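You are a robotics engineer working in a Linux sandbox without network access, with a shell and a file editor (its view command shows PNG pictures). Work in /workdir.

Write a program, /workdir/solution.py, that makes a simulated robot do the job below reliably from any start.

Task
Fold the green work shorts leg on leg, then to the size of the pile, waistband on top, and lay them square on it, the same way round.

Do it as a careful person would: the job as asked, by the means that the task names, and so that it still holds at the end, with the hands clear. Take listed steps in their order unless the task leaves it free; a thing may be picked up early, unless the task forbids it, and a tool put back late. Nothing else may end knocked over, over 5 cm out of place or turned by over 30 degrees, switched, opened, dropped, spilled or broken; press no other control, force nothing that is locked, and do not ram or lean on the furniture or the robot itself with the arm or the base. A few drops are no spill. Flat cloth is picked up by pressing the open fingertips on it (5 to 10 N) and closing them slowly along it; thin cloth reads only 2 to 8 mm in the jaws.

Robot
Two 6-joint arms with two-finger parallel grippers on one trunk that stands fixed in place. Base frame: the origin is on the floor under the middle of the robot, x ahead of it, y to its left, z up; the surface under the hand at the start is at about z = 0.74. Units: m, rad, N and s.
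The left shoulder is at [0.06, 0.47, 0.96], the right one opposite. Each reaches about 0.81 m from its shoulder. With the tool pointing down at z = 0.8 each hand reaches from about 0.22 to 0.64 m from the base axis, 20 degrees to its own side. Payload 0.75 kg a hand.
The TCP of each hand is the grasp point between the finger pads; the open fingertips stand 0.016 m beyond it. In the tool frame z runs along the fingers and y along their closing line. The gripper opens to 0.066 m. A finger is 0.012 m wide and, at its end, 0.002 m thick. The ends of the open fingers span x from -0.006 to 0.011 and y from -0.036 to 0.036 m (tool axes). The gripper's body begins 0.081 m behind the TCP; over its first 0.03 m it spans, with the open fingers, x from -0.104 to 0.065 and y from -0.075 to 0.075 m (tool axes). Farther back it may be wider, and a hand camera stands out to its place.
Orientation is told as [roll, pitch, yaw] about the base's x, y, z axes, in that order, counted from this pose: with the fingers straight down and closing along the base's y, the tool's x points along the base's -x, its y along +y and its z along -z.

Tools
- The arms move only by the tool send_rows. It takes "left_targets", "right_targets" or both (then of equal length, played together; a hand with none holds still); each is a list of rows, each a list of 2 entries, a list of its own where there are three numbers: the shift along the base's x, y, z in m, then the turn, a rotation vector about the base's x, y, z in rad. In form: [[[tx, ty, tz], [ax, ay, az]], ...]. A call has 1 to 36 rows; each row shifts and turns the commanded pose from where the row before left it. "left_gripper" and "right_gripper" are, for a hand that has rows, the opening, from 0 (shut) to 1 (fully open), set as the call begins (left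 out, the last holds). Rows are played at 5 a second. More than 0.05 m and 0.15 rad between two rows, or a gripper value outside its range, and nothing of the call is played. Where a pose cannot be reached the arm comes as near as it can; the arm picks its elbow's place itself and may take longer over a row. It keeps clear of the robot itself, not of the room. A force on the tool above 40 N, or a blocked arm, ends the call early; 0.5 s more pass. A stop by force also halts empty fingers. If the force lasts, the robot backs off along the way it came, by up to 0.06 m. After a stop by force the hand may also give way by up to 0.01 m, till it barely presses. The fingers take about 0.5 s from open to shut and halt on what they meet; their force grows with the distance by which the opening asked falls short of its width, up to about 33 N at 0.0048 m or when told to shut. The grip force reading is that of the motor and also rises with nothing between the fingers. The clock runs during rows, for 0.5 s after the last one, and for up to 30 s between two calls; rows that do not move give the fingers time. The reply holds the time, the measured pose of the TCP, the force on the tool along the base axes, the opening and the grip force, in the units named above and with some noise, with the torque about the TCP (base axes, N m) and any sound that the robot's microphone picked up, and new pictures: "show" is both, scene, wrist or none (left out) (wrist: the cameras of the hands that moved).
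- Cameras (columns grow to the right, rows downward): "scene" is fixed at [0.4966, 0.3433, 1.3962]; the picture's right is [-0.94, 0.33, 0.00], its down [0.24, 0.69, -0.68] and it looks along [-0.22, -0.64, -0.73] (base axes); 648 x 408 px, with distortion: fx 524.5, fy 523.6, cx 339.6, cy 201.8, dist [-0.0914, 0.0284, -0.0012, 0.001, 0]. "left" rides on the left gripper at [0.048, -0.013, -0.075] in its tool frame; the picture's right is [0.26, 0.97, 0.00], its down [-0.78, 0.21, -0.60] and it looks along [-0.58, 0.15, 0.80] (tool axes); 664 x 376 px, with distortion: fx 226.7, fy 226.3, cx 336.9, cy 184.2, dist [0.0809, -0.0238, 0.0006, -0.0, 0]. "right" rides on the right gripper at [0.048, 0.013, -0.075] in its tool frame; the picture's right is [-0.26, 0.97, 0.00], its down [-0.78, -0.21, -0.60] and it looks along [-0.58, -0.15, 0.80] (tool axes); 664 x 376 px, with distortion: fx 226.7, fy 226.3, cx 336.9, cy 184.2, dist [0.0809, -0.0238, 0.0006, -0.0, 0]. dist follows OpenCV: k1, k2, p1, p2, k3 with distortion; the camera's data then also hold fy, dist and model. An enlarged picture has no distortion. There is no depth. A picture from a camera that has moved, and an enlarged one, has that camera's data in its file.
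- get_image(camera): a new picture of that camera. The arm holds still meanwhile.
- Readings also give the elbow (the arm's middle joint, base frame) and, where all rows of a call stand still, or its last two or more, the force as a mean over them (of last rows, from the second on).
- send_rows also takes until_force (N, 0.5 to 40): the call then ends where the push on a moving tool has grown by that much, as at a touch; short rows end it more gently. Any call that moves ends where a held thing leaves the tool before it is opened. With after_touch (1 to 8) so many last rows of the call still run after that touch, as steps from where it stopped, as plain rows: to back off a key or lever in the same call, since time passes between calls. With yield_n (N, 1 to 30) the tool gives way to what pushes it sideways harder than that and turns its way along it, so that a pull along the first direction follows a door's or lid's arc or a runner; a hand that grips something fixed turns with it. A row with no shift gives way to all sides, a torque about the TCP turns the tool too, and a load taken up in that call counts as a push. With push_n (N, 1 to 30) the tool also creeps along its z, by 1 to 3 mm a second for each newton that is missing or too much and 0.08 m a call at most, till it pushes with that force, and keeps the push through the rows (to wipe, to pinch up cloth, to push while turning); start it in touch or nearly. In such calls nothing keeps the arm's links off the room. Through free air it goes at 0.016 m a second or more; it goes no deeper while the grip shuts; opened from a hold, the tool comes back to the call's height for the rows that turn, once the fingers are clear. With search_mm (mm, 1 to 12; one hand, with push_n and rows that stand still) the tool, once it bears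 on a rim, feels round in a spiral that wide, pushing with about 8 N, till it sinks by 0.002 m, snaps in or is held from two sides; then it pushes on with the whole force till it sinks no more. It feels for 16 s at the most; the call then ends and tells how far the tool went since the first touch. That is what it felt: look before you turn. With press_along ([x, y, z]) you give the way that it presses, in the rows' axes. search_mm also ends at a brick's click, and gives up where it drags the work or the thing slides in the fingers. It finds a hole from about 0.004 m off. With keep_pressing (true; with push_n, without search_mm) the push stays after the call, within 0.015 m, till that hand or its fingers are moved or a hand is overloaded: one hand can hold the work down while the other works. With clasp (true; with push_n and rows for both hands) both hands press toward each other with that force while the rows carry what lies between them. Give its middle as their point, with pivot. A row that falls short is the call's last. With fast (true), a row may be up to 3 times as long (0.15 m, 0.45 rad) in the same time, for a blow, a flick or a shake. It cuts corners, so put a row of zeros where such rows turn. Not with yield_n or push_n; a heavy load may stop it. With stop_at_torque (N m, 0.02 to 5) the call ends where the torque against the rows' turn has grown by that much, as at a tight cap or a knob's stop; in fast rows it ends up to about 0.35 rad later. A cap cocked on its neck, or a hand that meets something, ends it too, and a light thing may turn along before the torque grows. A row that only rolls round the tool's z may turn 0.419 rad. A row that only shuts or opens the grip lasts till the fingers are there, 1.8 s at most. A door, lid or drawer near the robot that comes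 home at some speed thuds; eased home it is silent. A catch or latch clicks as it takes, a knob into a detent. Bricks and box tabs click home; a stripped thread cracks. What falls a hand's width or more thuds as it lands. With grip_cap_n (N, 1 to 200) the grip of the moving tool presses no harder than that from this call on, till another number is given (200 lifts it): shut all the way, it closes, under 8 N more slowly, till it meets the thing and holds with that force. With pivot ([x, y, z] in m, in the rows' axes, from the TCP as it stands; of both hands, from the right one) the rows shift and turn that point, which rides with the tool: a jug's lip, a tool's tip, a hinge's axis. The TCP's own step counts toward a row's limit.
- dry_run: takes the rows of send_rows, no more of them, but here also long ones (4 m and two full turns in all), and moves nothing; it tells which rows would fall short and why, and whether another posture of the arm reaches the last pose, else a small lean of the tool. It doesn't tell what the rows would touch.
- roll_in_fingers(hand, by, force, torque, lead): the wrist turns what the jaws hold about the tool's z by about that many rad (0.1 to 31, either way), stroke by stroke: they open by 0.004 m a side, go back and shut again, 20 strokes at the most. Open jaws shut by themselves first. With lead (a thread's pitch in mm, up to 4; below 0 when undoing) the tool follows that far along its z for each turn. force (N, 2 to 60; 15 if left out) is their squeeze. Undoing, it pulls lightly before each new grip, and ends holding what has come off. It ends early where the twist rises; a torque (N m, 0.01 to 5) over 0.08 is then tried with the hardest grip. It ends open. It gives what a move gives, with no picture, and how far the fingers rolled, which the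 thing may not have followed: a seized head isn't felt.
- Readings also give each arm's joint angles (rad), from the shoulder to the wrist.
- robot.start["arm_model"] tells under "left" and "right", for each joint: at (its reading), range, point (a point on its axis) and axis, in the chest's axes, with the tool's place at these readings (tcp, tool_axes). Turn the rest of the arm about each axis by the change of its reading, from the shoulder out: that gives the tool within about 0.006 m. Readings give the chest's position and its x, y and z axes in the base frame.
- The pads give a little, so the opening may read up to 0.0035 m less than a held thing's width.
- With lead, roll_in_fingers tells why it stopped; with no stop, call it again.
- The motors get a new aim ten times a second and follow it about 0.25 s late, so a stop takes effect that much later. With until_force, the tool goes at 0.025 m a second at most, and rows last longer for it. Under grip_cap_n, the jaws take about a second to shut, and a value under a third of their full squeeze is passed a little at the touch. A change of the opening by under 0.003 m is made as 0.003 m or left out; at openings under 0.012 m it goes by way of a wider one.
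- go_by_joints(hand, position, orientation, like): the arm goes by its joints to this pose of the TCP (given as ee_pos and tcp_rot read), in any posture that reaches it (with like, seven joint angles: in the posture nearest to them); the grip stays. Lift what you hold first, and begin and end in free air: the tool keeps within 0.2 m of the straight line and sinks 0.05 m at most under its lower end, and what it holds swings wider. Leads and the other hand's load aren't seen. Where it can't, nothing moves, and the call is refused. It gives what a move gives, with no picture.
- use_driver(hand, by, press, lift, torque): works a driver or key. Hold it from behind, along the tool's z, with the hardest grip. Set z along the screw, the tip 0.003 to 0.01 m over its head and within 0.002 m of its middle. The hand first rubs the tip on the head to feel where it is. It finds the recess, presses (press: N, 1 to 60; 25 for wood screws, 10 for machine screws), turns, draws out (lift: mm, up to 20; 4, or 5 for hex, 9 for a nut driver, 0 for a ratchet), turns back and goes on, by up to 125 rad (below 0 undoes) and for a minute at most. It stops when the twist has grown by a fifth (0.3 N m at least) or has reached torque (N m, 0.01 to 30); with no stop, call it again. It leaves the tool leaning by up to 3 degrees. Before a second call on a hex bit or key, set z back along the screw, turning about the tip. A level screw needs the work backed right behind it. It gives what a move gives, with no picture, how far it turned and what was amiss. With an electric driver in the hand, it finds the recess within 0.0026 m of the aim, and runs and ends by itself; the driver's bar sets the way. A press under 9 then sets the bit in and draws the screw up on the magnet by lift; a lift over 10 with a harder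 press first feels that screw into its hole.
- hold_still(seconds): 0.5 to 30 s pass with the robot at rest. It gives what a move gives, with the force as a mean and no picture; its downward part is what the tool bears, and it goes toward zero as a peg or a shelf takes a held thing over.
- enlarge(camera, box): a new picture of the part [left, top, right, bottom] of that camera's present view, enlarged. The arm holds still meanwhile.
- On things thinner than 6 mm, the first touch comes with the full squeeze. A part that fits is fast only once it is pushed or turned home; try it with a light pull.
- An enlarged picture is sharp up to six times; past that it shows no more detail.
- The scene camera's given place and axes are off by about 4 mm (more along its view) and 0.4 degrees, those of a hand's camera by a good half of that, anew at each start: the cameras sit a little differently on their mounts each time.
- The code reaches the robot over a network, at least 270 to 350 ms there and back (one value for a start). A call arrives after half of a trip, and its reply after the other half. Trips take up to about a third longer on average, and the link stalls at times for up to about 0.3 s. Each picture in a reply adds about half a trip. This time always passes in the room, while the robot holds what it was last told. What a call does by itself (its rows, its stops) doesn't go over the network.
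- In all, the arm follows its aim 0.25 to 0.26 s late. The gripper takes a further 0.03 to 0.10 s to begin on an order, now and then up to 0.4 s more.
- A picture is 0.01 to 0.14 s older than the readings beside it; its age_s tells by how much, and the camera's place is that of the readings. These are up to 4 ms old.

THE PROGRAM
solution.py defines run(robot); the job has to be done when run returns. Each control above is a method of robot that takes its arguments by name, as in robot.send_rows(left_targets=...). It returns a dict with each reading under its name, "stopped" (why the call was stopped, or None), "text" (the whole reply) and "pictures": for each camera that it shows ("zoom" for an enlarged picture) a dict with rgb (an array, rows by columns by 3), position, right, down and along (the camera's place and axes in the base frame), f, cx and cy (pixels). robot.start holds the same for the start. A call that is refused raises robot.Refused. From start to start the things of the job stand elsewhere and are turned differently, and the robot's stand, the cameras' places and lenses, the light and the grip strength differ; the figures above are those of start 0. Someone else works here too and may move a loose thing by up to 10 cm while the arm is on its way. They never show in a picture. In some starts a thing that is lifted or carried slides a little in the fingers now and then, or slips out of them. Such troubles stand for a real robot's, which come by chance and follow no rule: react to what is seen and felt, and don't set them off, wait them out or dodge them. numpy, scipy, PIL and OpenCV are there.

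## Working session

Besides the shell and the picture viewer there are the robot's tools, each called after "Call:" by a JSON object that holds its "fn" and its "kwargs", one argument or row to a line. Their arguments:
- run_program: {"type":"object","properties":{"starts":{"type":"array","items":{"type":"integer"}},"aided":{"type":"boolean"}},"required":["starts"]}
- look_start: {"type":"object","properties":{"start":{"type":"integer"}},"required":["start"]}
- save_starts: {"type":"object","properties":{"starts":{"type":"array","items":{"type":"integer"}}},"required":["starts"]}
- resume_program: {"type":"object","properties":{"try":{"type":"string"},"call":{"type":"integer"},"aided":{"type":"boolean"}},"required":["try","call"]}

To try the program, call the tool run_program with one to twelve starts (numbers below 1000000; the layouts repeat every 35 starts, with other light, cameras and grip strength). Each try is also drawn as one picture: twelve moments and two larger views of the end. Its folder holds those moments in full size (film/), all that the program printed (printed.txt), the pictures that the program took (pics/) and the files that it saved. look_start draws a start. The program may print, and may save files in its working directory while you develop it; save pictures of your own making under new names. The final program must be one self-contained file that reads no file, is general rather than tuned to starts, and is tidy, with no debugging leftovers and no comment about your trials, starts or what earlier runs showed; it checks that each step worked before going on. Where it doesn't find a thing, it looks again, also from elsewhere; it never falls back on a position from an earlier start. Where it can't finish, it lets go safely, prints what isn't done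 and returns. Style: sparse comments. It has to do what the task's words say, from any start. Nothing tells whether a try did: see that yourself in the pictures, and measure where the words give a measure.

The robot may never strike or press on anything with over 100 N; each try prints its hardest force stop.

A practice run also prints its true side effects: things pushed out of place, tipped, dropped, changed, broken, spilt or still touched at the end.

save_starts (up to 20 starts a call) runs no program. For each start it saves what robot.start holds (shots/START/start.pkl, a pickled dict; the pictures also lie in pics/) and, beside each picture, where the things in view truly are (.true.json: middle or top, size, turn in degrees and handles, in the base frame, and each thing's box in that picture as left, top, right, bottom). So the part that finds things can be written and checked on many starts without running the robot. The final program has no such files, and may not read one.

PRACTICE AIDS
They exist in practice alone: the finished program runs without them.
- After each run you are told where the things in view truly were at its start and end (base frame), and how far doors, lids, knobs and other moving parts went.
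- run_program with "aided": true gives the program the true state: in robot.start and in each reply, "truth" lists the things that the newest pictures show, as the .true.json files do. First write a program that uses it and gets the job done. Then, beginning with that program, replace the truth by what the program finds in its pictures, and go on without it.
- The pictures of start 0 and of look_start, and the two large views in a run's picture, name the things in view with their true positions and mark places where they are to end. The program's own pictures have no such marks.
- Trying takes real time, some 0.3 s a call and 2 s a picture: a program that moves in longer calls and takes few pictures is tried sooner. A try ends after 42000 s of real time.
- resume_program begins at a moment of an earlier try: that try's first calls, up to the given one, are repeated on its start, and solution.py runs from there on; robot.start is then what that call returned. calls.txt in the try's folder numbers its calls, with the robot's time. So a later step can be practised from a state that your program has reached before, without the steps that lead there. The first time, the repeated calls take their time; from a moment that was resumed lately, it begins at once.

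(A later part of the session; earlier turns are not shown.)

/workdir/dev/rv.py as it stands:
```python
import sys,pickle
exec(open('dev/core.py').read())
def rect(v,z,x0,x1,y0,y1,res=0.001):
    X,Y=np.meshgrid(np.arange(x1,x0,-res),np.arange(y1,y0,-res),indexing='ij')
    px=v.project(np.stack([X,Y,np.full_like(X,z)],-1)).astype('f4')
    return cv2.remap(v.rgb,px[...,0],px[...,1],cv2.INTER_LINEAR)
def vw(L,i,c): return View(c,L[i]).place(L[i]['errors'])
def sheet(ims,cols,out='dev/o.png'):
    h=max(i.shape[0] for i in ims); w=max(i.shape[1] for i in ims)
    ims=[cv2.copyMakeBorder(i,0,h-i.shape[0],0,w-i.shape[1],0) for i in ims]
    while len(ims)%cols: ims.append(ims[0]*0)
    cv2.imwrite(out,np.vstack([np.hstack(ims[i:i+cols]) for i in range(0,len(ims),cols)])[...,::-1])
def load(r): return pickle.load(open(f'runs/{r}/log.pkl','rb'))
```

```bash
cd /workdir; cat dev/e7.py; ls runs; ls runs/011_start386 | head -20; cat dev/fake.py
```

```text
def tframe(t):
    N = np.array(t['neck'][:2]); c = np.array(t['own_corners'])[:, :2]
    a = heading(N - (c[0] + c[1]) / 2)
    return np.r_[N - 0.478 * u(a), a]

def half(s):
    return np.interp(s, HALF[5:-1, 0], HALF[5:-1, 1])

def survey(rig):
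    looks = [rig.views()]
    rig.move({'left': rig.lean('left', np.array([0.36, 0.25, 0.93]), ori(D(-50), D(-10))),
              'right': rig.lean('right', np.array([0.36, -0.1, 0.93]), ori(D(50), D(-10)))}, hold=2, show='wrist')
    looks.append(rig.views())
    pose, _ = locate(FLAT, looks[0], ZT, np.array([0.22, 0.04, 0]))
    rig.errors, poses = calibrate(looks, [pose] * 2, rig.errors)
    print('cal', poses, rig.errors[:9], rig.errors[15:24])
    return poses[-1]

def slide(rig, start, end):
    ks = np.linspace(0, 1, 7)
    spots = np.array([(s, l) for s in np.arange(0.08, 0.43, 0.02) for l in np.arange(-0.26, 0.27, 0.02) if abs(l) < half(s) - 0.05 and (s > 0.24 or abs(l) > 0.08)])
    swing = end[2] - start[2]
    track = np.array([(1 - k) * loc(start, 0.23) + k * loc(end, 0.23) + (spots - [0.23, 0]) @ rot2(start[2] + k * swing).T for k in ks])
    cost = {}
    for h in HANDS:
        r = np.linalg.norm(track - SHOULDER[h][:2], axis=2)
        cost[h] = 5 * np.maximum(r.max(0) - 0.6, 0) + 10 * np.maximum(0.26 - track[..., 0].min(0), 0) + 10 * np.maximum(0.3 - r.min(0), 0)
    apart = np.linalg.norm(spots[:, None] - spots, axis=2)
    off = np.linalg.norm((spots[:, None] + spots) / 2 - [0.23, 0], axis=2)
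    order = (track[:, :, None, 1] - track[:, None, :, 1]).min(0)
    total = cost['left'][:, None] + cost['right'] - np.minimum(apart, 0.34) + 0.7 * off + 5 * np.maximum(0.24 - apart, 0) + 5 * np.maximum(0.1 - order, 0)
    pick = np.unravel_index(total.argmin(), total.shape)
    paths = {h: [rig.lean(h, at(p, ZT), ori(swing * (k - 0.5)), 0.025) for p, k in zip(track[:, i], ks)] for h, i in zip(HANDS, pick)}
    stroke(rig, paths)

def stroke(rig, paths, step=0.035, force=2, show='scene'):
    first = {h: p[0] for h, p in paths.items()}
    rig.hover(first, 0)
    rig.press(first, force)
    rig.move({h: [(at(p, rig.goal(h)[0][2]), R) for p, R in path[1:]] for h, path in paths.items()}, step=step, push_n=force, press_along=[0, 0, -1])
    rig.rise(paths, 0.08, show=show)

def pinch(rig, spots, force, opening=1.0):
    rig.hover(spots, opening, show='wrist')
    rig.press(spots, force)
    off = {h: between(rig.pose(h)[1], R) for h, (p, R) in spots.items()}
    if any(abs(off[h] @ spots[h][1][:, 0]) > D(0.6) for h in spots):
        rig.move({h: (rig.goal(h)[0], turn(off[h]) @ rig.goal(h)[1]) for h in spots}, hold=1, push_n=force, press_along=[0, 0, -1])
    rig.stay(spots, grip=0, show='wrist')
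    return min(rig.width(h) for h in spots) > 0.001

def fold1(rig, pose, V):
    if V['slit'] > 0:
        R = ori(pose[2])
        stroke(rig, {'right': [rig.lean('right', at(loc(pose, 0.05, l), ZT), R, 0.02) for l in (-0.08, -0.08 + V['slit'])]}, step=0.02)
    else:
        R = ori(pose[2])
        stroke(rig, {h: [rig.lean(h, at(loc(pose, 0.11, g * l), ZT), R, 0.02) for l in (0.14, 0.14 + V['slit'] / 2)] for h, g in zip(HANDS, (1, -1))}, step=0.015)
    pose = tframe(truth(rig))
    spots = {h: rig.lean(h, at(loc(pose, s), ZT), ori(pose[2]), 0.025, (20, 1, 1)) for h, s in zip(HANDS, (0.44, V['sh']))}
    rig.move({'left': rig.lean('left', spots['left'][0] + 0.08 * Z, spots['left'][1])}, grip=1)
    if not pinch(rig, spots, V['force']):
        return False
    W0, H0 = (rig.pose(h)[0][:2] for h in HANDS)
    span, g0, g1 = np.linalg.norm(W0 - H0) + V['taut'], heading(W0 - H0), D(90)
    M0, M1 = (W0 + H0) / 2, np.array([0.275, -0.19 + V['sh']]) + span / 2 * u(g1)
    def pair(M, g, z, slope=0.0, keep=0.0, roll=0.0):
        out = {}
        for h, k in zip(HANDS, (0.5, -0.5)):
            p = at(M, z) + k * span * at(np.cos(slope) * u(g), np.sin(slope))
            out[h] = rig.lean(h, p, ori(g, slope, roll) @ turn(keep * Rot.from_matrix(ori(g0).T @ spots[h][1]).as_rotvec()), 0.01)
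        return out
    P = lambda seq: {h: [q[h] for q in seq] for h in HANDS}
    top, Mh = ZT + 0.31, M1 + [0.29, 0]
    up = [pair(M0 + (Mh - M0) * k**1.5, g0 + (g1 - g0) * k**1.5, ZT + (top - ZT) * min(1, 1.25 * k), 0, 1 - k) for k in np.linspace(0, 1, 11)[1:]]
    rig.move(P(up[:3]), show='scene')
    if min(rig.width(h) for h in HANDS) < 0.001:
        return False
    rig.move(P(up[3:]), show='both')
    down = [pair(Mh + (M1 - Mh) * k, g1, ZT + 0.01 + 0.29 * (1 - k**1.1), 0, 0, -D(V['roll']) * k) for k in np.linspace(0, 1, 9)[1:]]
    rig.move(P(down[:4]), show='scene')
    rig.move(P(down[4:]), show='wrist')
    rig.stay(HANDS, grip=0.8)
    rig.move({'left': [(rig.goal('left')[0] + 0.08 * Z, rig.goal('left')[1]), rig.lean('left', np.array([0.3, 0.3, 1.0]), ori(D(-45), D(-20)))],
              'right': [(rig.goal('right')[0] + 0.08 * Z, rig.goal('right')[1]), rig.lean('right', np.array([0.33, -0.17, 1.0]), ori(D(30), D(-20)))]}, grip=1, show='both')
    return True

def carry(rig, V, pile):
    t = truth(rig); c = np.array(t['own_corners'])[:, :2]; N = np.array(t['neck'][:2])
    a = heading((c[2] + c[3] - c[0] - c[1])) - np.arctan2(0.12, 0.476)
    pose = np.r_[N - 0.478 * u(a), a]
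    spot = rig.lean('right', at(loc(pose, 0.197, -0.148), ZT + 0.002), ori(a - np.pi / 2), 0.02, (20, 1, 1))
    if not pinch(rig, {'right': spot}, V['f2'], V['o2']):
        return
    p0 = rig.pose('right')[0]
    rig.move({'right': [rig.lean('right', p0 + [0, 0, z], spot[1]) for z in (0.05, 0.1, 0.15)]}, show='both', step=0.04)
    top = ZT + 0.35
    rig.move({'right': rig.lean('right', at(p0 + [0, -0.06, 0], top), ori(a - np.pi / 2))}, show='both', step=0.04)
    far, near = loc(pile, 0.16, 0.012), loc(pile, -0.139 + 0.02 + V['short'], 0.012)
    yaw = pile[2] - np.pi / 2
    p1 = rig.goal('right')[0]
    rig.move({'right': [rig.lean('right', p1 + k * (at(far, top) - p1), ori(a - np.pi / 2 + k * (pile[2] - a))) for k in (0.25, 0.5, 0.75, 1)],
              'left': [rig.lean('left', np.array([0.3, 0.3, 1.0]) + k * np.array([0.03, -0.33, 0]), ori(D(-45 - 35 * k), D(0))) for k in (0.25, 0.5, 0.75, 1)]}, show='both')
    path = [rig.lean('right', at(far + k * (near - far), 0.785 + 0.28 * (1 - k**1.1)), ori(yaw)) for k in np.linspace(0, 1, 9)[1:]]
    rig.move({'right': path[:4], 'left': rig.goal('left')}, show='both')
    rig.move({'right': path[4:], 'left': rig.goal('left')}, show='both')
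    rig.stay(['right'], grip=0.8)
    p, R = rig.goal('right')
    rig.move({'right': [(p + 0.1 * Z, R), rig.lean('right', np.array([0.33, -0.48, 1.03]), ori(0, -0.4))]}, grip=1, show='both')

def run(robot):
    base = dict(slit=0.05, sh=0.035, force=6, taut=0.002, roll=10, f2=7, o2=1.0, short=0.03)
    table = {1: {}, 36: dict(slit=0.065), 71: dict(slit=-0.04), 106: dict(slit=-0.055), 141: dict(sh=0.05), 176: dict(force=9, f2=10),
             211: dict(force=4, f2=5), 246: dict(slit=0.04), 281: dict(taut=0.008, o2=0.7), 316: dict(slit=0.065, sh=0.05, short=0),
             351: dict(slit=-0.055, sh=0.05, roll=0, o2=0.7), 386: dict(slit=-0.07, force=8, short=0)}
    V = dict(base, **table[variant(robot, table)]); print(V)
    rig = Rig(robot)
    try:
        pose = survey(rig)
        slide(rig, pose, np.array([0.222, 0.04, D(20)]))
        if fold1(rig, tframe(truth(rig)), V):
            carry(rig, V, np.array([0.356, -0.491, D(8)]))
    finally:
        save()
002_start1
004_start1
006_start1
006_start246
006_start316
007_start1
007_start106
007_start211
007_start316
008_start1
008_start316
009_start1
009_start106
009_start246
009_start316
010_start0
010_start12
010_start17
010_start2
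010_start21
010_start26
010_start3
010_start316
010_start33
010_start4
010_start8
010_start80
011_start1
011_start106
011_start141
011_start176
011_start211
011_start246
011_start281
011_start316
011_start351
011_start36
011_start386
011_start71
012_start386
013_start386
calls.txt
film
film.png
log.pkl
out.txt
pics
printed.txt
solution.py
import sys, pickle, json, glob, numpy as np
from scipy.spatial.transform import Rotation as Rot
class Fake:
    def __init__(s, g, start, hook=None):
        s.g=g; s.hook=hook
        s.start=pickle.load(open(f'shots/{start}/start.pkl','rb'))
        s.start['truth']=json.load(open(glob.glob(f'shots/{start}/pics/*scene.true.json')[0]))['things']
        s.st=dict(s.start); s.t=0
    def send_rows(s, **k):
        g=s.g; st=dict(s.st); P={}
        for h in ('left','right'):
            p=np.array(st[h+'_ee_pos']); R=g['tool'](st,h)[1]; P[h]=[]
            for d,r in k.get(h+'_targets',[]):
                assert np.linalg.norm(d)<=0.05 and np.linalg.norm(r)<=0.15,(d,r)
                p=p+d; R=Rot.from_rotvec(r).as_matrix()@R; P[h].append(p)
                e=g['strain'](h,p+R@g['TIP'],R)
                if e.max()>0.004: print('   !!',h,p,g['angs'](R),e)
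            if not P[h]: P[h]=[p]
            st[h+'_ee_pos']=p.tolist(); st[h+'_tcp_rot']=Rot.from_matrix(R@g['DOWN']).as_euler('xyz').tolist()
            if h+'_gripper' in k: st[h+'_width']=max(0.004,0.066*k[h+'_gripper'])
        n=max(len(P[h]) for h in P)
        dm=min(np.linalg.norm(P['left'][min(i,len(P['left'])-1)]-P['right'][min(i,len(P['right'])-1)]) for i in range(n))
        if dm<0.22: print('   !! hands',dm)
        s.t+=0.2*n+0.9; st['t']=round(s.t,1); st['stopped']=None; st['text']=''
        s.st=st; return st
    def put(s, pose, folded=False):
        loc=s.g['loc']; t=dict(s.st['truth'][0]); t['neck']=list(loc(pose,.478))+[0]
        t['own_corners']=[list(loc(pose,a,-abs(b) if folded else b))+[0] for a,b in ((0,.317),(0,-.317),(.476,-.197),(.476,.197))]
        s.st['truth']=[t]
```

```bash
cd /workdir; cat runs/011_start386/out.txt | cut -c1-200 | head -90
```

```text
{'slit': -0.07, 'sh': 0.035, 'force': 8, 'taut': 0.002, 'roll': 10, 'f2': 7, 'o2': 1.0, 'short': 0}
[1 survey<run] t=2.6 wall=9  
    l [0.359 0.249 0.935] [-49.9  -9.6  -0.9] err [-1. -1.  5.] [ 0.9 -0.4  0. ] F [1.4, -2.2, 4.2] Tx 0.07 w 0.0661
    r [ 0.358 -0.102  0.933] [ 49.7 -10.    1. ] err [-2. -2.  3.] [-1.  -0.   0.1] F [-13.2, -15.3, -3.7] Tx -0.08 w 0.0661
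    T [[0.223, 0.39, 0.746], [0.238, -0.244, 0.746], [0.714, -0.114, 0.747], [0.704, 0.279, 0.751]] neck [0.71, 0.085, 0.742] top 0.759 open 1.0
cal [[0.2282 0.074  0.0295]
 [0.2282 0.0739 0.0293]] [ 0.0013 -0.0018  0.001   0.0239  0.0119 -0.0041 -0.0005  0.0033  0.0028] [-0.002  -0.003   0.002   0.0399  0.0396 -0.0369  0.0007 -0.0038  0.0041]
[2 hover<stroke] t=5.7 wall=16  
    l [0.461 0.261 0.773] [-9.7  0.7 -0.6] err [-2. -0.  6.] [ 0.6 -0.7  0.5] F [1.9, -1.2, 3.4] Tx -0.13 w 0.0
    r [ 0.451 -0.098  0.775] [-8.7  0.6  0.6] err [-2.  1.  8.] [-0.6 -0.6 -0.4] F [2.7, 3.8, 3.7] Tx 0.16 w 0.0
[3 press<stroke] t=7.6 wall=81  
    l [0.461 0.261 0.745] [-9.  -0.2 -0.3] err [-2.  0. -1.] [ 0.3  0.2 -0.1] F [-8.6, 3.6, 9.2] Tx 0.02 w 0.0
    r [ 0.452 -0.1    0.745] [-9.5  0.1 -0.1] err [-1. -0. -1.] [ 0.1 -0.1  0.3] F [-11.6, -10.6, 10.5] Tx 0.1 w 0.0
[4 stroke<slide] t=9.1 wall=188  
    l [0.392 0.291 0.745] [ 9.5  0.3 -0.5] err [ 6. -0.  8.] [ 0.5 -0.3 -0.4] F [10.9, -4.3, 5.5] Tx -0.06 w 0.0
    r [ 0.491 -0.059  0.746] [8.2 2.  1.4] err [ 1. -5.  9.] [0.6 0.3 0.9] F [-17.2, -18.7, 8.7] Tx -0.04 w 0.0
[5 rise<stroke] t=10.6 wall=266  
    l [0.38  0.297 0.812] [ 9.6 -1.8  1.3] err [-6.  5. -5.] [-1.3  1.8 -0.5] F [0.2, -0.1, -7.6] Tx 0.2 w 0.0
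    r [ 0.485 -0.063  0.792] [ 8.5 -0.4 -0.3] err [ -6.  -9. -27.] [2.3 2.8 0.5] F [11.0, 9.7, -5.1] Tx -0.03 w 0.0
    T [[0.147, 0.362, 0.744], [0.326, -0.252, 0.742], [0.739, -0.001, 0.745], [0.622, 0.375, 0.75]] neck [0.68, 0.189, 0.742] top 0.757 open 1.0
[6 hover<stroke] t=12.5 wall=271  
    l [0.289 0.217 0.778] [17.3  0.1 -0. ] err [ 2.  1. 11.] [ 0.  -0.1 -0.5] F [1.9, -1.5, 4.2] Tx -0.17 w 0.0
    r [ 0.37  -0.055  0.775] [16.1 -0.  -0.2] err [ 2. -3.  8.] [0.2 0.  0.7] F [4.1, 4.0, 3.5] Tx 0.18 w 0.0
[7 press<stroke] t=14.5 wall=317  
    l [0.288 0.216 0.745] [16.9  0.1 -0.1] err [ 1. -1. -1.] [ 0.1 -0.1 -0.1] F [2.1, -0.8, 12.4] Tx -0.15 w 0.0
    r [ 0.369 -0.052  0.745] [16.5  0.3 -0.1] err [ 1. -0. -1.] [ 0.1 -0.3  0.3] F [-3.1, -7.1, 12.0] Tx -0.01 w 0.0
[8 stroke<fold1] t=16.1 wall=391  
    l [0.295 0.186 0.746] [17.   0.   0.3] err [-2.  3.  8.] [-0.3 -0.  -0.2] F [-5.3, 8.3, 6.0] Tx 0.22 w 0.0
    r [ 0.36  -0.022  0.745] [16.8  0.1 -0.5] err [ 2. -4.  8.] [ 0.5 -0.1  0. ] F [-8.0, -17.3, 7.4] Tx -0.18 w 0.0
[9 rise<stroke] t=17.3 wall=454  
    l [0.291 0.189 0.811] [16.8 -0.9  2.2] err [-6.  6. -6.] [-2.2  0.9 -0. ] F [-0.5, -0.2, -5.9] Tx 0.16 w 0.0
    r [ 0.353 -0.026  0.795] [16.8 -2.2 -2.5] err [ -5.  -8. -22.] [ 2.3  2.3 -0.1] F [-1.3, -2.9, -6.4] Tx -0.12 w 0.0
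    T [[0.132, 0.31, 0.743], [0.296, -0.221, 0.742], [0.738, -0.001, 0.745], [0.62, 0.376, 0.75]] neck [0.68, 0.189, 0.742] top 0.757 open 0.98
[10 fold1<run] t=20.0 wall=461  
    l [0.635 0.177 0.821] [17.1 33.4  0.3] err [-8. -0. -1.] [-0.4  1.2  0.3] F [-15.1, 10.3, 1.5] Tx 0.25 w 0.0655
[11 hover<pinch] t=21.8 wall=468  
    l [0.64  0.176 0.77 ] [16.9 33.8  0.2] err [-4. -2.  3.] [-0.2  0.8  0.4] F [0.6, -0.7, 3.9] Tx -0.24 w 0.0655
    r [0.257 0.057 0.774] [17.2 -1.  -0.8] err [ 0. -1.  7.] [ 0.8 -0.   0. ] F [0.0, -0.1, 3.7] Tx 0.24 w 0.0661
    T [[0.132, 0.31, 0.743], [0.296, -0.221, 0.742], [0.738, -0.001, 0.745], [0.62, 0.376, 0.75]] neck [0.68, 0.189, 0.742] top 0.757 open 0.98
[12 press<pinch] t=24.1 wall=533  
    l [0.647 0.176 0.748] [16.9 35.8 -0.2] err [ 3. -1.  2.] [ 0.1 -1.2  0.3] F [-14.6, 8.6, 14.4] Tx -0.38 w 0.0655
    r [0.258 0.062 0.744] [17.1 -0.3  0.4] err [ 1.  4. -2.] [-0.4 -0.8  0.2] F [3.3, 9.3, 18.2] Tx 0.99 w 0.0661
[13 stay<pinch] t=25.8 wall=654  
    l [0.649 0.177 0.749] [17.2 36.1 -0.7] err [ 6. -1.  8.] [ 0.4 -1.5 -0.3] F [-6.5, 3.8, 10.4] Tx -0.25 w 0.0101
    r [0.259 0.062 0.744] [17.1  0.   0.7] err [2. 5. 8.] [-0.9 -1.  -0. ] F [1.0, 0.7, 13.8] Tx 0.3 w 0.0115
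    T [[0.146, 0.295, 0.752], [0.286, -0.194, 0.75], [0.733, 0.014, 0.747], [0.636, 0.348, 0.75]] neck [0.686, 0.183, 0.768] top 0.776 open 0.9
[14 fold1<run] t=27.8 wall=894  
    l [0.647 0.206 0.82 ] [27.3 25.4 -0.8] err [ -6.   1. -38.] [-2.7  1.3  1.2] F [0.6, -1.5, -6.7] Tx 0.18 w 0.0067
    r [0.288 0.01  0.832] [28.8 -2.4 -1. ] err [ -5.  -1. -26.] [1.  1.7 0.3] F [9.4, 20.7, -3.9] Tx -0.21 w 0.0036
    T [[0.142, 0.176, 0.756], [0.336, -0.198, 0.747], [0.741, 0.084, 0.746], [0.604, 0.344, 0.751]] neck [0.682, 0.222, 0.831] top 0.843 open 0.77
[15 fold1<run] t=31.0 wall=1144  
    l [0.571 0.252 1.022] [90.  -1.4 -6.1] err [  6.  -2. -30.] [-2.9 -2.5  0.2] F [0.0, -0.9, -7.1] Tx 0.21 w 0.0067
    r [ 0.56  -0.153  1.042] [ 88.5  10.8 -13.4] err [ -5.   2. -10.] [-2.5  1.1  0.3] F [-21.3, -13.2, -10.0] Tx -0.21 w 0.0036
    T [[0.566, -0.212, 0.785], [0.611, -0.208, 0.792], [0.589, 0.274, 0.847], [0.54, 0.273, 0.843]] neck [0.568, 0.289, 1.019] top 1.051 open 0.14
[16 fold1<run] t=33.4 wall=1272  
    l [0.422 0.255 0.893] [90.4  1.8 -3.1] err [  2.   1. -13.] [-2.  -1.8 -0.3] F [10.9, -6.9, -1.7] Tx -0.18 w 0.0067
    r [ 0.418 -0.154  0.886] [89.9 -1.6 -1.9] err [ -2.   1. -21.] [-3.1  1.6  0.1] F [13.4, 13.5, -2.4] Tx -0.13 w 0.0036
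    T [[0.53, -0.199, 0.742], [0.582, -0.193, 0.747], [0.498, 0.292, 0.741], [0.436, 0.265, 0.741]] neck [0.418, 0.293, 0.895] top 0.912 open 0.31
[17 fold1<run] t=35.7 wall=1390  
    l [0.279 0.253 0.754] [90.5  5.  -8.5] err [ 4. -1.  2.] [ 0.5 -0.9 -0.5] F [-0.5, 1.3, 4.1] Tx 0.16 w 0.007
    r [ 0.277 -0.153  0.755] [89.5  0.5 -8.1] err [2. 2. 3.] [-0.4 -0.4  0.5] F [2.0, 2.0, 6.8] Tx 0.04 w 0.0036
    T [[0.522, -0.201, 0.741], [0.533, -0.199, 0.764], [0.452, 0.285, 0.765], [0.432, 0.275, 0.741]] neck [0.272, 0.291, 0.755] top 0.774 open 0.47
[18 stay<fold1] t=38.5 wall=1546  
    l [0.279 0.254 0.753] [90.5  5.2 -8.4] err [4. 0. 1.] [ 0.4 -1.1 -0.5] F [0.1, 0.7, 4.6] Tx -0.04 w 0.0529
    r [ 0.276 -0.153  0.754] [89.8  0.2 -8.1] err [1. 2. 2.] [-0.6 -0.4  0.1] F [1.4, 1.0, 3.8] Tx 0.06 w 0.0524
[19 fold1<run] t=43.1 wall=1585  
    l [0.301 0.3   0.997] [-43.9 -19.7  -0.2] err [ 1.  0. -3.] [ 0.5 -0.3 -0.9] F [-6.7, 5.6, -3.9] Tx 0.07 w 0.0661
    r [ 0.328 -0.168  0.997] [ 30.2 -20.4   0.3] err [-2.  2. -3.] [-0.2  0.4 -0.3] F [-12.1, -12.4, -5.5] Tx 0.03 w 0.0655
    T [[0.522, -0.201, 0.741], [0.533, -0.199, 0.764], [0.455, 0.284, 0.765], [0.432, 0.275, 0.741]] neck [0.267, 0.293, 0.748] top 0.772 open 0.49
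[20 hover<pinch] t=45.9 wall=1597  
    r [0.392 0.001 0.766] [-4.2 -0.2 -0.2] err [-2. -1. -3.] [0.2 0.2 0. ] F [-2.3, -3.9, 3.1] Tx 0.14 w 0.0655
    T [[0.522, -0.201, 0.741], [0.533, -0.199, 0.764], [0.455, 0.284, 0.765], [0.432, 0.275, 0.741]] neck [0.267, 0.293, 0.748] top 0.772 open 0.49
[21 press<pinch] t=48.1 wall=1673  
    r [0.394 0.004 0.747] [-4.3  0.6  0.2] err [ 0.  2. -1.] [-0.2 -0.6  0.1] F [-6.8, -9.4, 13.4] Tx 0.48 w 0.0655
[22 stay<pinch] t=49.6 wall=1806  
    r [0.396 0.006 0.747] [-4.6  0.9  0.7] err [2. 4. 9.] [-0.9 -0.8  0.2] F [-2.1, -3.5, 14.8] Tx 0.28 w 0.0148
    T [[0.515, -0.19, 0.741], [0.516, -0.187, 0.766], [0.46, 0.264, 0.765], [0.444, 0.262, 0.741]] neck [0.272, 0.277, 0.749] top 0.782 open 0.44
[23 carry<run] t=51.6 wall=1944  
    r [0.393 0.004 0.862] [-4.4  0.2 -0.6] err [ -3.  -3. -35.] [3.  1.  0.2] F [-2.8, -2.4, -8.2] Tx -0.18 w 0.0073
    T [[0.497, -0.144, 0.741], [0.491, -0.141, 0.768], [0.467, 0.206, 0.764], [0.455, 0.204, 0.741]] neck [0.277, 0.226, 0.747] top 0.889 open 0.32
[24 carry<run] t=54.0 wall=2112  
    r [ 0.4   -0.046  1.06 ] [-4.   5.4  8.3] err [  5.   8. -32.] [2.8 1.6 0.2] F [3.7, 6.6, -6.8] Tx 0.0 w 0.0073
    T [[0.474, -0.085, 0.83], [0.457, -0.119, 0.852], [0.472, 0.031, 0.812], [0.477, -0.013, 0.807]] neck [0.315, -0.021, 0.771] top 1.08 open 0.1
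[25 carry<run] t=57.3 wall=2335  
    r [ 0.513 -0.452  1.087] [-81.6   0.8  -0.4] err [ 0.  5. -5.] [ 0.4 -0.8 -0.4] F [-19.0, -1.9, -14.1] Tx -0.25 w 0.0067
    l [ 0.334 -0.028  0.993] [-78.9   9.3   2.8] err [ 4.  2. -7.] [ 0.7  0.5 -0.9] F [-10.5, 19.0, -7.1] Tx -0.13 w 0.0661
    T [[0.493, -0.523, 0.854], [0.466, -0.493, 0.875], [0.58, -0.503, 0.831], [0.539, -0.533, 0.84]] neck [0.571, -0.404, 0.796] top 1.109 open 0.1
[26 carry<run] t=59.7 wall=2485  
    r [ 0.376 -0.471  0.93 ] [-82.4   0.9  -1.4] err [ 2.  5. -5.] [ 1.5 -0.9  0.4] F [12.0, 1.9, -0.1] Tx 0.14 w 0.0067
    l [ 0.334 -0.03   0.993] [-78.9   9.5   2.9] err [ 4.  0. -7.] [ 0.5  0.3 -1. ] F [-11.0, 20.7, -7.8] Tx -0.1 w 0.0661
```

View /workdir/start0/pics/000_scene.png

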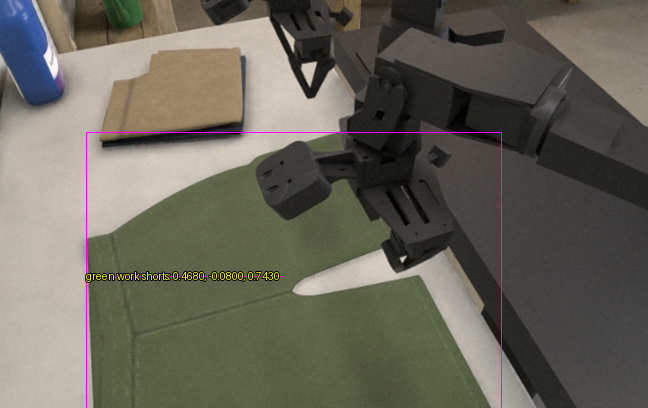

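View /workdir/runs/012_start386/film.png

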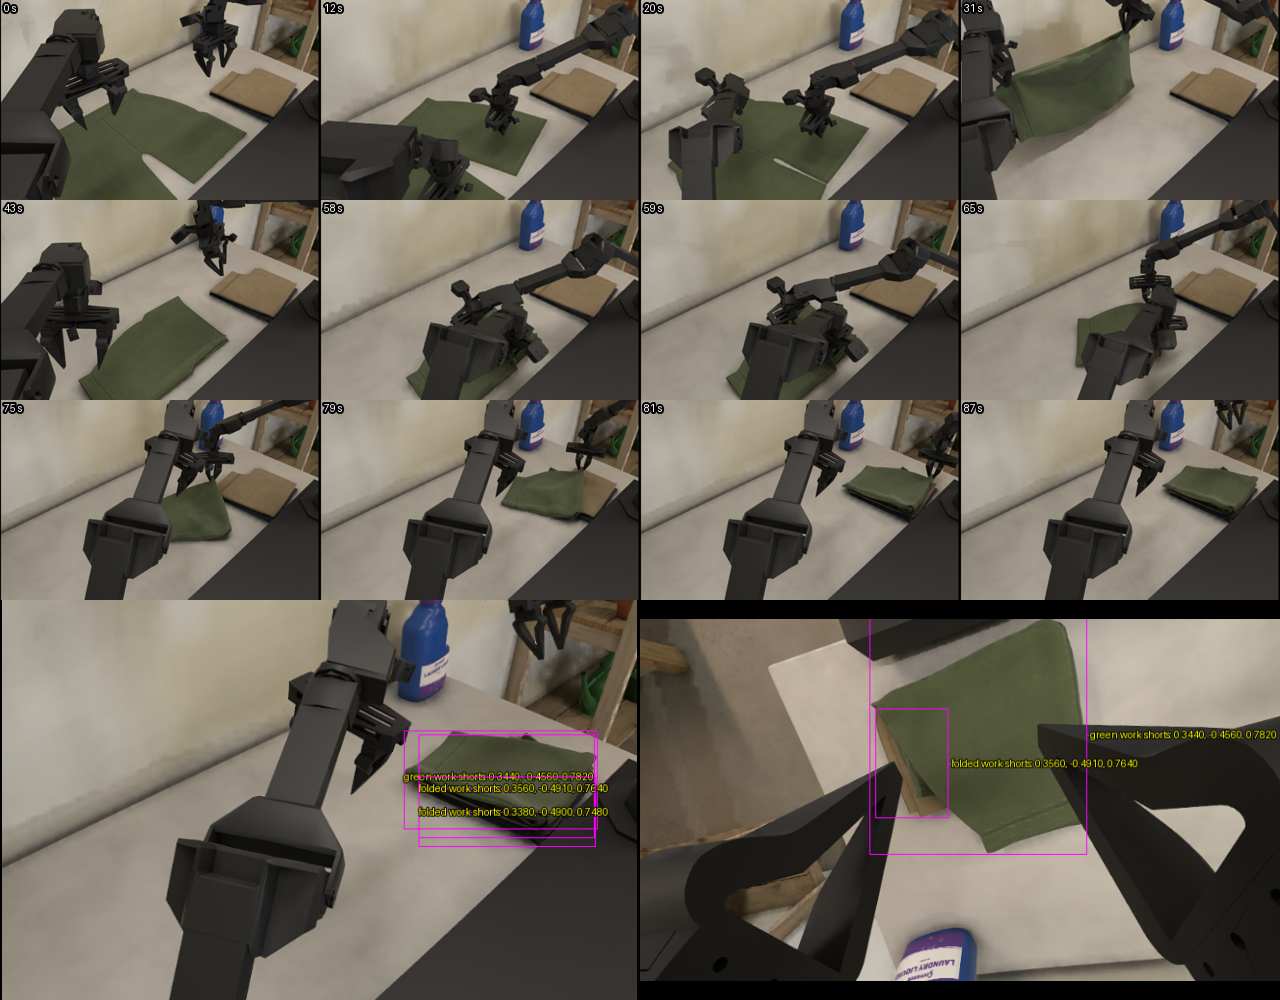

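```bash
cd /workdir; cat runs/012_start386/out.txt | cut -c1-220; cat shots/1/pics/*scene.true.json | head -c 2500
```

```text
drag /workdir/runs/012_start386 1798423900.0811934
[1 tuck<run] t=47.9 wall=389  
    l [0.29  0.053 0.849] [-179.1    0.9   -0.5] err [ 0.  3. -1.] [ 0.5 -0.9  0.1] F [-6.0, 11.6, -0.8] Tx -0.25 w 0.0661
    r [ 0.498 -0.083  0.856] [-0.2 16.8 -0.3] err [-2. -3. -4.] [0.4 0.4 0.1] F [-11.1, -12.6, 1.4] Tx 0.17 w 0.0655
[2 hover<pinch] t=49.2 wall=392  ['right hand out of reach, approached as far as the arm can: row 2 (row 2: the arm would meet the other arm; short by 0.006 m and 0.017 rad)']
    l [0.288 0.002 0.813] [179.3   1.1  -0.6] err [ 0.  5. 44.] [ 0.6 -0.7  0.6] F [-6.4, 13.3, 0.3] Tx -0.2 w 0.0661
    r [ 0.5   -0.013  0.813] [ 0.1 29.2 -0.2] err [ -3. -10.  44.] [ 0.5  2.  -0.3] F [-11.5, -17.4, 2.8] Tx 0.22 w 0.0655
    T [[0.522, -0.201, 0.741], [0.533, -0.199, 0.764], [0.455, 0.284, 0.765], [0.432, 0.275, 0.741]] neck [0.267, 0.293, 0.748] top 0.772 open 0.49
[3 press<pinch] t=52.0 wall=418  
    l [ 0.293 -0.009  0.748] [-179.6    0.     1.4] err [ 5. -6. -0.] [-1.4  0.4 -0.4] F [1.4, -0.1, 17.1] Tx 0.49 w 0.0661
    r [0.511 0.002 0.755] [ 0.8 33.4  1.1] err [8. 5. 7.] [-1.  -2.3 -0.2] F [-7.4, -7.7, 15.1] Tx 0.54 w 0.0658
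[4 stay<pinch] t=57.9 wall=554  
    l [ 0.294 -0.009  0.748] [-179.6   -0.1    1.4] err [ 6. -6.  8.] [-1.4  0.6 -0.4] F [-0.9, 4.7, 13.6] Tx -0.02 w 0.0084
    r [0.511 0.004 0.756] [ 0.4 33.7  1.8] err [8. 7. 9.] [-1.4 -2.6  0.5] F [-6.7, -11.1, 11.9] Tx -0.28 w 0.0084
    T [[0.541, -0.154, 0.741], [0.557, -0.15, 0.763], [0.447, 0.262, 0.767], [0.435, 0.259, 0.742]] neck [0.258, 0.264, 0.75] top 0.776 open 0.43
[5 tuck<run] t=59.5 wall=587  ['left hand out of reach, approached as far as the arm can: row 1 (row 1: the arm would meet the other arm; short by 0.016 m and 0.017 rad)']
    l [ 0.293 -0.004  0.751] [-179.2    0.6   -0.1] err [ -26.  -20. -101.] [ 0.1 -0.6 -7.2] F [-2.2, 5.8, 0.1] Tx -0.27 w 0.0076
    r [0.513 0.006 0.766] [-0.9 28.5  1. ] err [-23.  15. -87.] [ 4.1 -3.9 -7.1] F [-17.0, -20.3, 2.7] Tx -0.11 w 0.0078
    T [[0.541, -0.152, 0.741], [0.555, -0.149, 0.764], [0.447, 0.263, 0.766], [0.435, 0.259, 0.741]] neck [0.258, 0.264, 0.749] top 0.783 open 0.43
[6 tuck<run] t=62.3 wall=652  
    l [0.431 0.088 0.964] [142.7 -14.5 -16.6] err [  2.  -5. -13.] [-1.  -2.7 -0.2] F [12.5, -15.1, 0.5] Tx -0.01 w 0.0073
    r [ 0.599 -0.044  0.951] [-38.3   6.3  29.7] err [  3.   4. -26.] [ 3.   0.1 -0.1] F [-2.7, 0.4, -5.4] Tx 0.05 w 0.0078
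    T [[0.599, -0.054, 0.782], [0.589, -0.083, 0.79], [0.581, 0.117, 0.757], [0.561, 0.111, 0.741]] neck [0.394, 0.16, 0.746] top 0.988 open 0.13
[7 tuck<run] t=65.3 wall=749  
    l [ 0.302 -0.058  0.77 ] [140.2   0.4   0.3] err [2. 2. 8.] [-0.3 -0.4 -0.2] F [-7.3, 17.6, 3.4] Tx 0.18 w 0.007
    r [ 0.47  -0.196  0.763] [-40.6   0.3  -0.8] err [2. 5. 1.] [ 0.8 -0.3  0.6] F [11.3, 12.2, 0.4] Tx 0.05 w 0.0084
    T [[0.542, -0.124, 0.749], [0.517, -0.154, 0.741], [0.589, 0.051, 0.765], [0.573, 0.058, 0.742]] neck [0.437, 0.169, 0.751] top 0.793 open 0.28
[8 stay<tuck] t=67.4 wall=808  
    l [ 0.301 -0.06   0.768] [140.1   0.4   0.3] err [ 1. -0.  6.] [-0.3 -0.4 -0. ] F [-6.7, 16.2, 1.9] Tx 0.04 w 0.0532
[9 tuck<run] t=72.2 wall=913  
    l [0.361 0.024 1.006] [-81.3  -3.1   7.3] err [ 1. -6.  6.] [-0.6  1.3  0.3] F [-12.1, 18.1, -7.8] Tx -0.07 w 0.0661
    r [ 0.47  -0.198  0.763] [-40.7   0.3  -0.7] err [2. 3. 1.] [ 0.7 -0.3  0.7] F [8.9, 8.2, 1.6] Tx 0.03 w 0.0084
    T [[0.541, -0.125, 0.749], [0.517, -0.155, 0.741], [0.59, 0.048, 0.765], [0.574, 0.056, 0.742]] neck [0.439, 0.168, 0.751] top 0.79 open 0.3
[10 tuck<run] t=74.5 wall=960  
    r [ 0.464 -0.315  0.818] [-45.1  -0.1  -1.7] err [ 2.  1. -7.] [1.7 0.1 0.3] F [13.7, 6.7, -5.5] Tx 0.23 w 0.0078
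    l [0.362 0.024 1.007] [-81.1  -3.2   7.3] err [ 2. -6.  7.] [-0.6  1.4  0.1] F [-10.8, 17.8, -7.7] Tx -0.11 w 0.0661
    T [[0.543, -0.257, 0.749], [0.518, -0.285, 0.741], [0.598, -0.083, 0.764], [0.583, -0.076, 0.742]] neck [0.452, 0.042, 0.751] top 0.841 open 0.29
[11 tuck<run] t=76.8 wall=1006  
    r [ 0.434 -0.427  0.822] [-53.2  -0.2  -1.2] err [ 4.  4. -3.] [1.2 0.2 0.5] F [13.4, 3.4, -4.8] Tx 0.23 w 0.0078
    l [0.362 0.024 1.007] [-81.   -3.2   7.3] err [ 2. -6.  7.] [-0.6  1.4 -0. ] F [-8.5, 15.5, -5.7] Tx -0.13 w 0.0661
    T [[0.532, -0.362, 0.757], [0.521, -0.38, 0.741], [0.597, -0.213, 0.764], [0.583, -0.203, 0.742]] neck [0.47, -0.069, 0.751] top 0.845 open 0.29
[12 tuck<run] t=79.0 wall=1057  
    r [ 0.368 -0.529  0.816] [-65.1  -0.6  -1.2] err [6. 5. 2.] [1.2 0.6 0.4] F [12.2, 0.0, -4.9] Tx 0.17 w 0.0081
    l [0.362 0.024 1.007] [-81.   -3.2   7.3] err [ 2. -6.  7.] [-0.6  1.4 -0. ] F [-7.4, 12.3, -4.1] Tx -0.09 w 0.0661
    T [[0.489, -0.477, 0.798], [0.49, -0.488, 0.775], [0.584, -0.363, 0.758], [0.571, -0.35, 0.741]] neck [0.505, -0.187, 0.751] top 0.839 open 0.29
[13 tuck<run] t=81.2 wall=1112  
    r [ 0.259 -0.599  0.802] [-82.3  -0.2  -0.3] err [8. 5. 7.] [0.3 0.2 0.3] F [11.2, -3.1, -5.0] Tx 0.13 w 0.0081
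    l [0.362 0.024 1.007] [-81.   -3.2   7.3] err [ 2. -6.  7.] [-0.6  1.4 -0. ] F [-5.9, 11.4, -4.7] Tx -0.1 w 0.0661
    T [[0.394, -0.586, 0.798], [0.393, -0.598, 0.775], [0.524, -0.51, 0.778], [0.51, -0.489, 0.754]] neck [0.508, -0.315, 0.768] top 0.824 open 0.3
[14 stay<tuck] t=83.0 wall=1153  
    r [ 0.258 -0.599  0.802] [-82.3  -0.1  -0.3] err [6. 4. 7.] [0.3 0.1 0.3] F [4.4, -1.9, -5.5] Tx -0.27 w 0.0532
[15 tuck<run] t=86.6 wall=1186  
    r [ 0.335 -0.48   1.038] [ -1.4 -22.7   0.3] err [ 5. -0.  8.] [-0.8 -0.2  1.2] F [-12.8, -0.8, -6.3] Tx -0.12 w 0.0661
    l [0.362 0.024 1.006] [-81.   -3.2   7.3] err [ 2. -6.  6.] [-0.6  1.4 -0. ] F [-4.6, 7.2, -1.9] Tx -0.03 w 0.0661
    T [[0.394, -0.587, 0.798], [0.392, -0.599, 0.775], [0.525, -0.509, 0.778], [0.509, -0.489, 0.753]] neck [0.508, -0.315, 0.768] top 0.814 open 0.31
{"time_s": 0.0, "things": [{"name": "green work shorts", "centre": [0.468, 0.079, 0.743], "corners": [[0.238, -0.244, 0.746], [0.714, -0.114, 0.747], [0.704, 0.279, 0.751], [0.223, 0.39, 0.746]], "top_z": 0.759, "own_corners": [[0.223, 0.39, 0.746], [0.238, -0.244, 0.746], [0.714, -0.114, 0.747], [0.704, 0.279, 0.751]], "lies_open": 1.0, "neck": [0.71, 0.085, 0.742], "box": [138, 189, 480, 409]}, {"name": "folded work shorts", "centre": [0.356, -0.491, 0.764], "size": [0.317, 0.278, 0.016], "yaw": -82.0, "tilt": 0, "foot_top_z": [0.756, 0.772], "box": [203, 128, 318, 191]}]}
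```

```bash
cd /workdir; for r in runs/006_start1 runs/007_start1 runs/008_start1 runs/009_start1 runs/010_start0; do echo == $r; sed -n '/^def run/,$p' $r/solution.py | grep -v '^CAMS' | cut -c1-230 | head -22; done; for r in runs/011*; do echo $r $(head -1 $r/out.txt | cut -c1-50) $(grep -A2 '^\[1[345] fold1' $r/out.txt | grep '    r' | head -1 | awk '{print $NF}'); done
```

```text
== runs/006_start1
def run(robot):
    b = Bot(robot)
    v = variant(robot, [1, 316, 246])
    try:
        t = b.truth()
        N = np.array(t['neck'][:2]); c = np.array(t['own_corners'])[:, :2]
        Q = (c[0] + c[1]) / 2
        ang = np.arctan2(*(N - Q)[::-1]); a = u(ang); l = u(ang + np.pi / 2)
        RW = ori(ang - D(15), D(43)); RH = ori(ang, 0)
        W = N - 0.045 * a
        if v == 1:
            H = Q + 0.10 * a
        elif v == 246:
            H = Q + 0.205 * a
        else:
            A = Q + 0.03 * a - 0.055 * l
            b.pinch({'right': (A, RH)}, opening=0.7, show='both')
            b.go(right=[P(A, ZT + 0.01, RH), P(A + 0.06 * l, ZT + 0.01, RH), P(A + 0.06 * l, ZT - 0.005, RH)], step=0.02, show='both', tag='shift')
            b.still(['right'], 2, grip=0.7)
            b.go(right=P(A + 0.06 * l, ZT + 0.1, RH), show='both', tag='up')
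            H = Q + 0.03 * a + 0.033 * l
        b.pinch({'left': (W, RW), 'right': (H, RH)}, show='both')
== runs/007_start1
def run(robot):
    b = Bot(robot)
    v = variant(robot, [1, 316, 106, 211])
    try:
        if v == 1:
            b.go(left=P((0.4, 0.45), 1.0, ori(0)), right=P((0.42, -0.2), 0.95, ori(0)))
            first = True
            for y in (0.0, -0.35, -0.5, -0.62):
                for z in (0.74, 0.78):
                    for yaw, pit, rol in ((0,0,0),(0,-20,0),(0,20,0),(0,45,0),(45,0,0),(45,25,0),(90,0,0),(90,40,0),(-90,0,0),(0,0,30)):
                        if (y == 0) != (z == 0.74): continue
                        R = ori(D(yaw), D(pit), D(rol))
                        p0, R0_ = b.cmd['right']; p1 = P((0.42, y), z, R)[0]
                        rv = Rot.from_matrix(R @ R0_.T).as_rotvec()
                        rows = [[((p1 - p0)/2).tolist(), (rv/2).tolist()]]*2 + [[[-0.008, 0, 0], [0, 0, 0]]] * 33
                        r = robot.dry_run(right_targets=rows)
                        if first: print(r['text']); first = False
                        m = re.search(r'row (\d+)[^;]*', r['text'])
                        print(y, z, yaw, pit, rol, 'x=%.3f' % (0.42 - 0.008 * (int(m.group(1)) - 2)) if m else None, r['text'][:200].replace('\n', ' '))
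            for yaw in (0, 90):
                b.go(left=P((0.4, 0.2), 0.9, ori(D(yaw))), right=P((0.4, -0.2), 0.9, ori(D(yaw))))
                r = robot.dry_run(left_targets=[[[0, -0.005, 0], [0, 0, 0]]] * 35, right_targets=[[[0, 0.005, 0], [0, 0, 0]]] * 35)
== runs/008_start1
def run(robot):
    b = Bot(robot)
    v = variant(robot, [1, 316])
    try:
        Q, ang = frame(b.truth())
        Q1, a1 = np.array([0.225, 0.045]), D(22)
        pts = {'left': (0.24, 0.13), 'right': (0.2, -0.13)}
        T = {h: (loc(Q, ang, *p), fit(h, at(loc(Q, ang, *p), ZT), ori(ang), 0.02)) for h, p in pts.items()}
        b.press(T, force=3)
        off = {h: b.cmd[h][0] - at(T[h][0], 0) for h in T}
        b.go({h: [(at(loc(Q + (Q1 - Q) * k, ang + (a1 - ang) * k, *p), b.cmd[h][0][2]), Rot.from_euler('z', (a1 - ang) * k).as_matrix() @ T[h][1]) for k in np.linspace(0, 1, 6)[1:]] for h, p in pts.items()}, push_n=3, press_along=
        b.by({h: [0, 0, 0.1] for h in T}, tag='up', show='both')
        Q, ang = frame(b.truth(False)); print('frame', Q, np.degrees(ang))
        c = np.array(b.truth(False)['own_corners'])[:, :2]
        A = loc(Q, ang, 0.045, -0.075); R = ori(ang)
        b.press({'right': (A, R)}, opening=0.3, force=3)
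        b.by({'right': at(0.055 * u(ang + np.pi / 2), 0)}, push_n=3, press_along=[0, 0, -1], tag='slit', step=0.02)
        b.by({'right': [0, 0, 0.06]}, tag='up', show='both', grip=0.3)
        t = b.truth(False)
        Q2, ang2 = frame(t)
        c2 = np.array(t['own_corners'])[:, :2]
        W = loc(Q2, ang2, 0.44, 0); H = (c2[0] + c2[1]) / 2 + 0.04 * u(ang2)
== runs/009_start1
def run(robot):
    b = Bot(robot)
    v = variant(robot, [1, 316, 246, 106])
    try:
        if v == 316: page(b, 1)
        if v == 246: page(b, -1)
        if v == 1: spine(b, 0.215, 0)
        if v == 106: spine(b, 0.16, 0)
    finally:
        b.save()


== runs/010_start0
def run(robot):
    b = Bot(robot)
    try:
        seq = [((0.38, 0.22), 1.0, (0, -20, 0), (0.38, -0.2), 1.0, (0, -20, 0)),
               ((0.36, 0.25), 0.93, (-50, -10, 0), (0.36, -0.1), 0.93, (50, -10, 0)),
               ((0.42, 0.28), 0.9, (-90, 0, 0), (0.42, -0.1), 0.9, (90, 0, 0)),
               ((0.55, 0.25), 0.88, (-30, 10, 0), (0.3, 0.0), 0.88, (20, -10, 0)),
               ((0.62, 0.15), 0.83, (15, 15, 0), (0.28, 0.05), 0.83, (15, 0, 0)),
               ((0.45, 0.3), 0.9, (60, 0, 0), (0.5, -0.1), 0.88, (-25, 0, 0)),
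               ((0.32, 0.1), 0.88, (0, 0, 0), (0.55, -0.25), 0.9, (60, 0, 0)),
               ((0.3, 0.35), 0.95, (0, -15, 15), (0.36, -0.3), 0.95, (0, -15, 25)),
               ((0.5, 0.3), 1.0, (0, -15, -20), (0.45, -0.45), 1.0, (90, 0, 0))]
        for pl, zl, al, pr, zr, ar in seq:
            b.go({'left': PF('left', pl, zl, ori(*D(al))), 'right': PF('right', pr, zr, ori(*D(ar)))}, show='wrist', hold=2)
        b.go({'left': PF('left', (0.36, 0.42), 1.05, ori(0)), 'right': PF('right', (0.36, -0.42), 1.05, ori(0, -0.4))}, show='both', hold=2)
    finally:
        b.save()


runs/011_start1 {'slit': 0.05, 'sh': 0.035, 'force': 6, 'taut': 0. 0.0008
runs/011_start106 {'slit': -0.055, 'sh': 0.035, 'force': 6, 'taut': 0.0003
runs/011_start141 {'slit': 0.05, 'sh': 0.05, 'force': 6, 'taut': 0.0
runs/011_start176 {'slit': 0.05, 'sh': 0.035, 'force': 9, 'taut': 0.
runs/011_start211 {'slit': 0.05, 'sh': 0.035, 'force': 4, 'taut': 0.
runs/011_start246 {'slit': 0.04, 'sh': 0.035, 'force': 6, 'taut': 0. 0.0017
runs/011_start281 {'slit': 0.05, 'sh': 0.035, 'force': 6, 'taut': 0.
runs/011_start316 {'slit': 0.065, 'sh': 0.05, 'force': 6, 'taut': 0. 0.0
runs/011_start351 {'slit': -0.055, 'sh': 0.05, 'force': 6, 'taut': 0 0.0019
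runs/011_start36 {'slit': 0.065, 'sh': 0.035, 'force': 6, 'taut': 0
runs/011_start386 {'slit': -0.07, 'sh': 0.035, 'force': 8, 'taut': 0 0.0036
runs/011_start71 {'slit': -0.04, 'sh': 0.035, 'force': 6, 'taut': 0
```

```bash
cd /workdir; cat > /tmp/a.py <<'E'
exec(open('dev/rv.py').read())
L=load('011_start386')
ims=[rect(vw(L,18,c),0.748,0.18,0.65,-0.28,0.38) for c in ('scene','left','right')]
ims+=[L[10]['pictures']['right']['rgb'],L[12]['pictures']['right']['rgb'],L[16]['pictures']['right']['rgb']]
sheet(ims,3)
E
python3 /tmp/a.py
```

```text
(no output)
```

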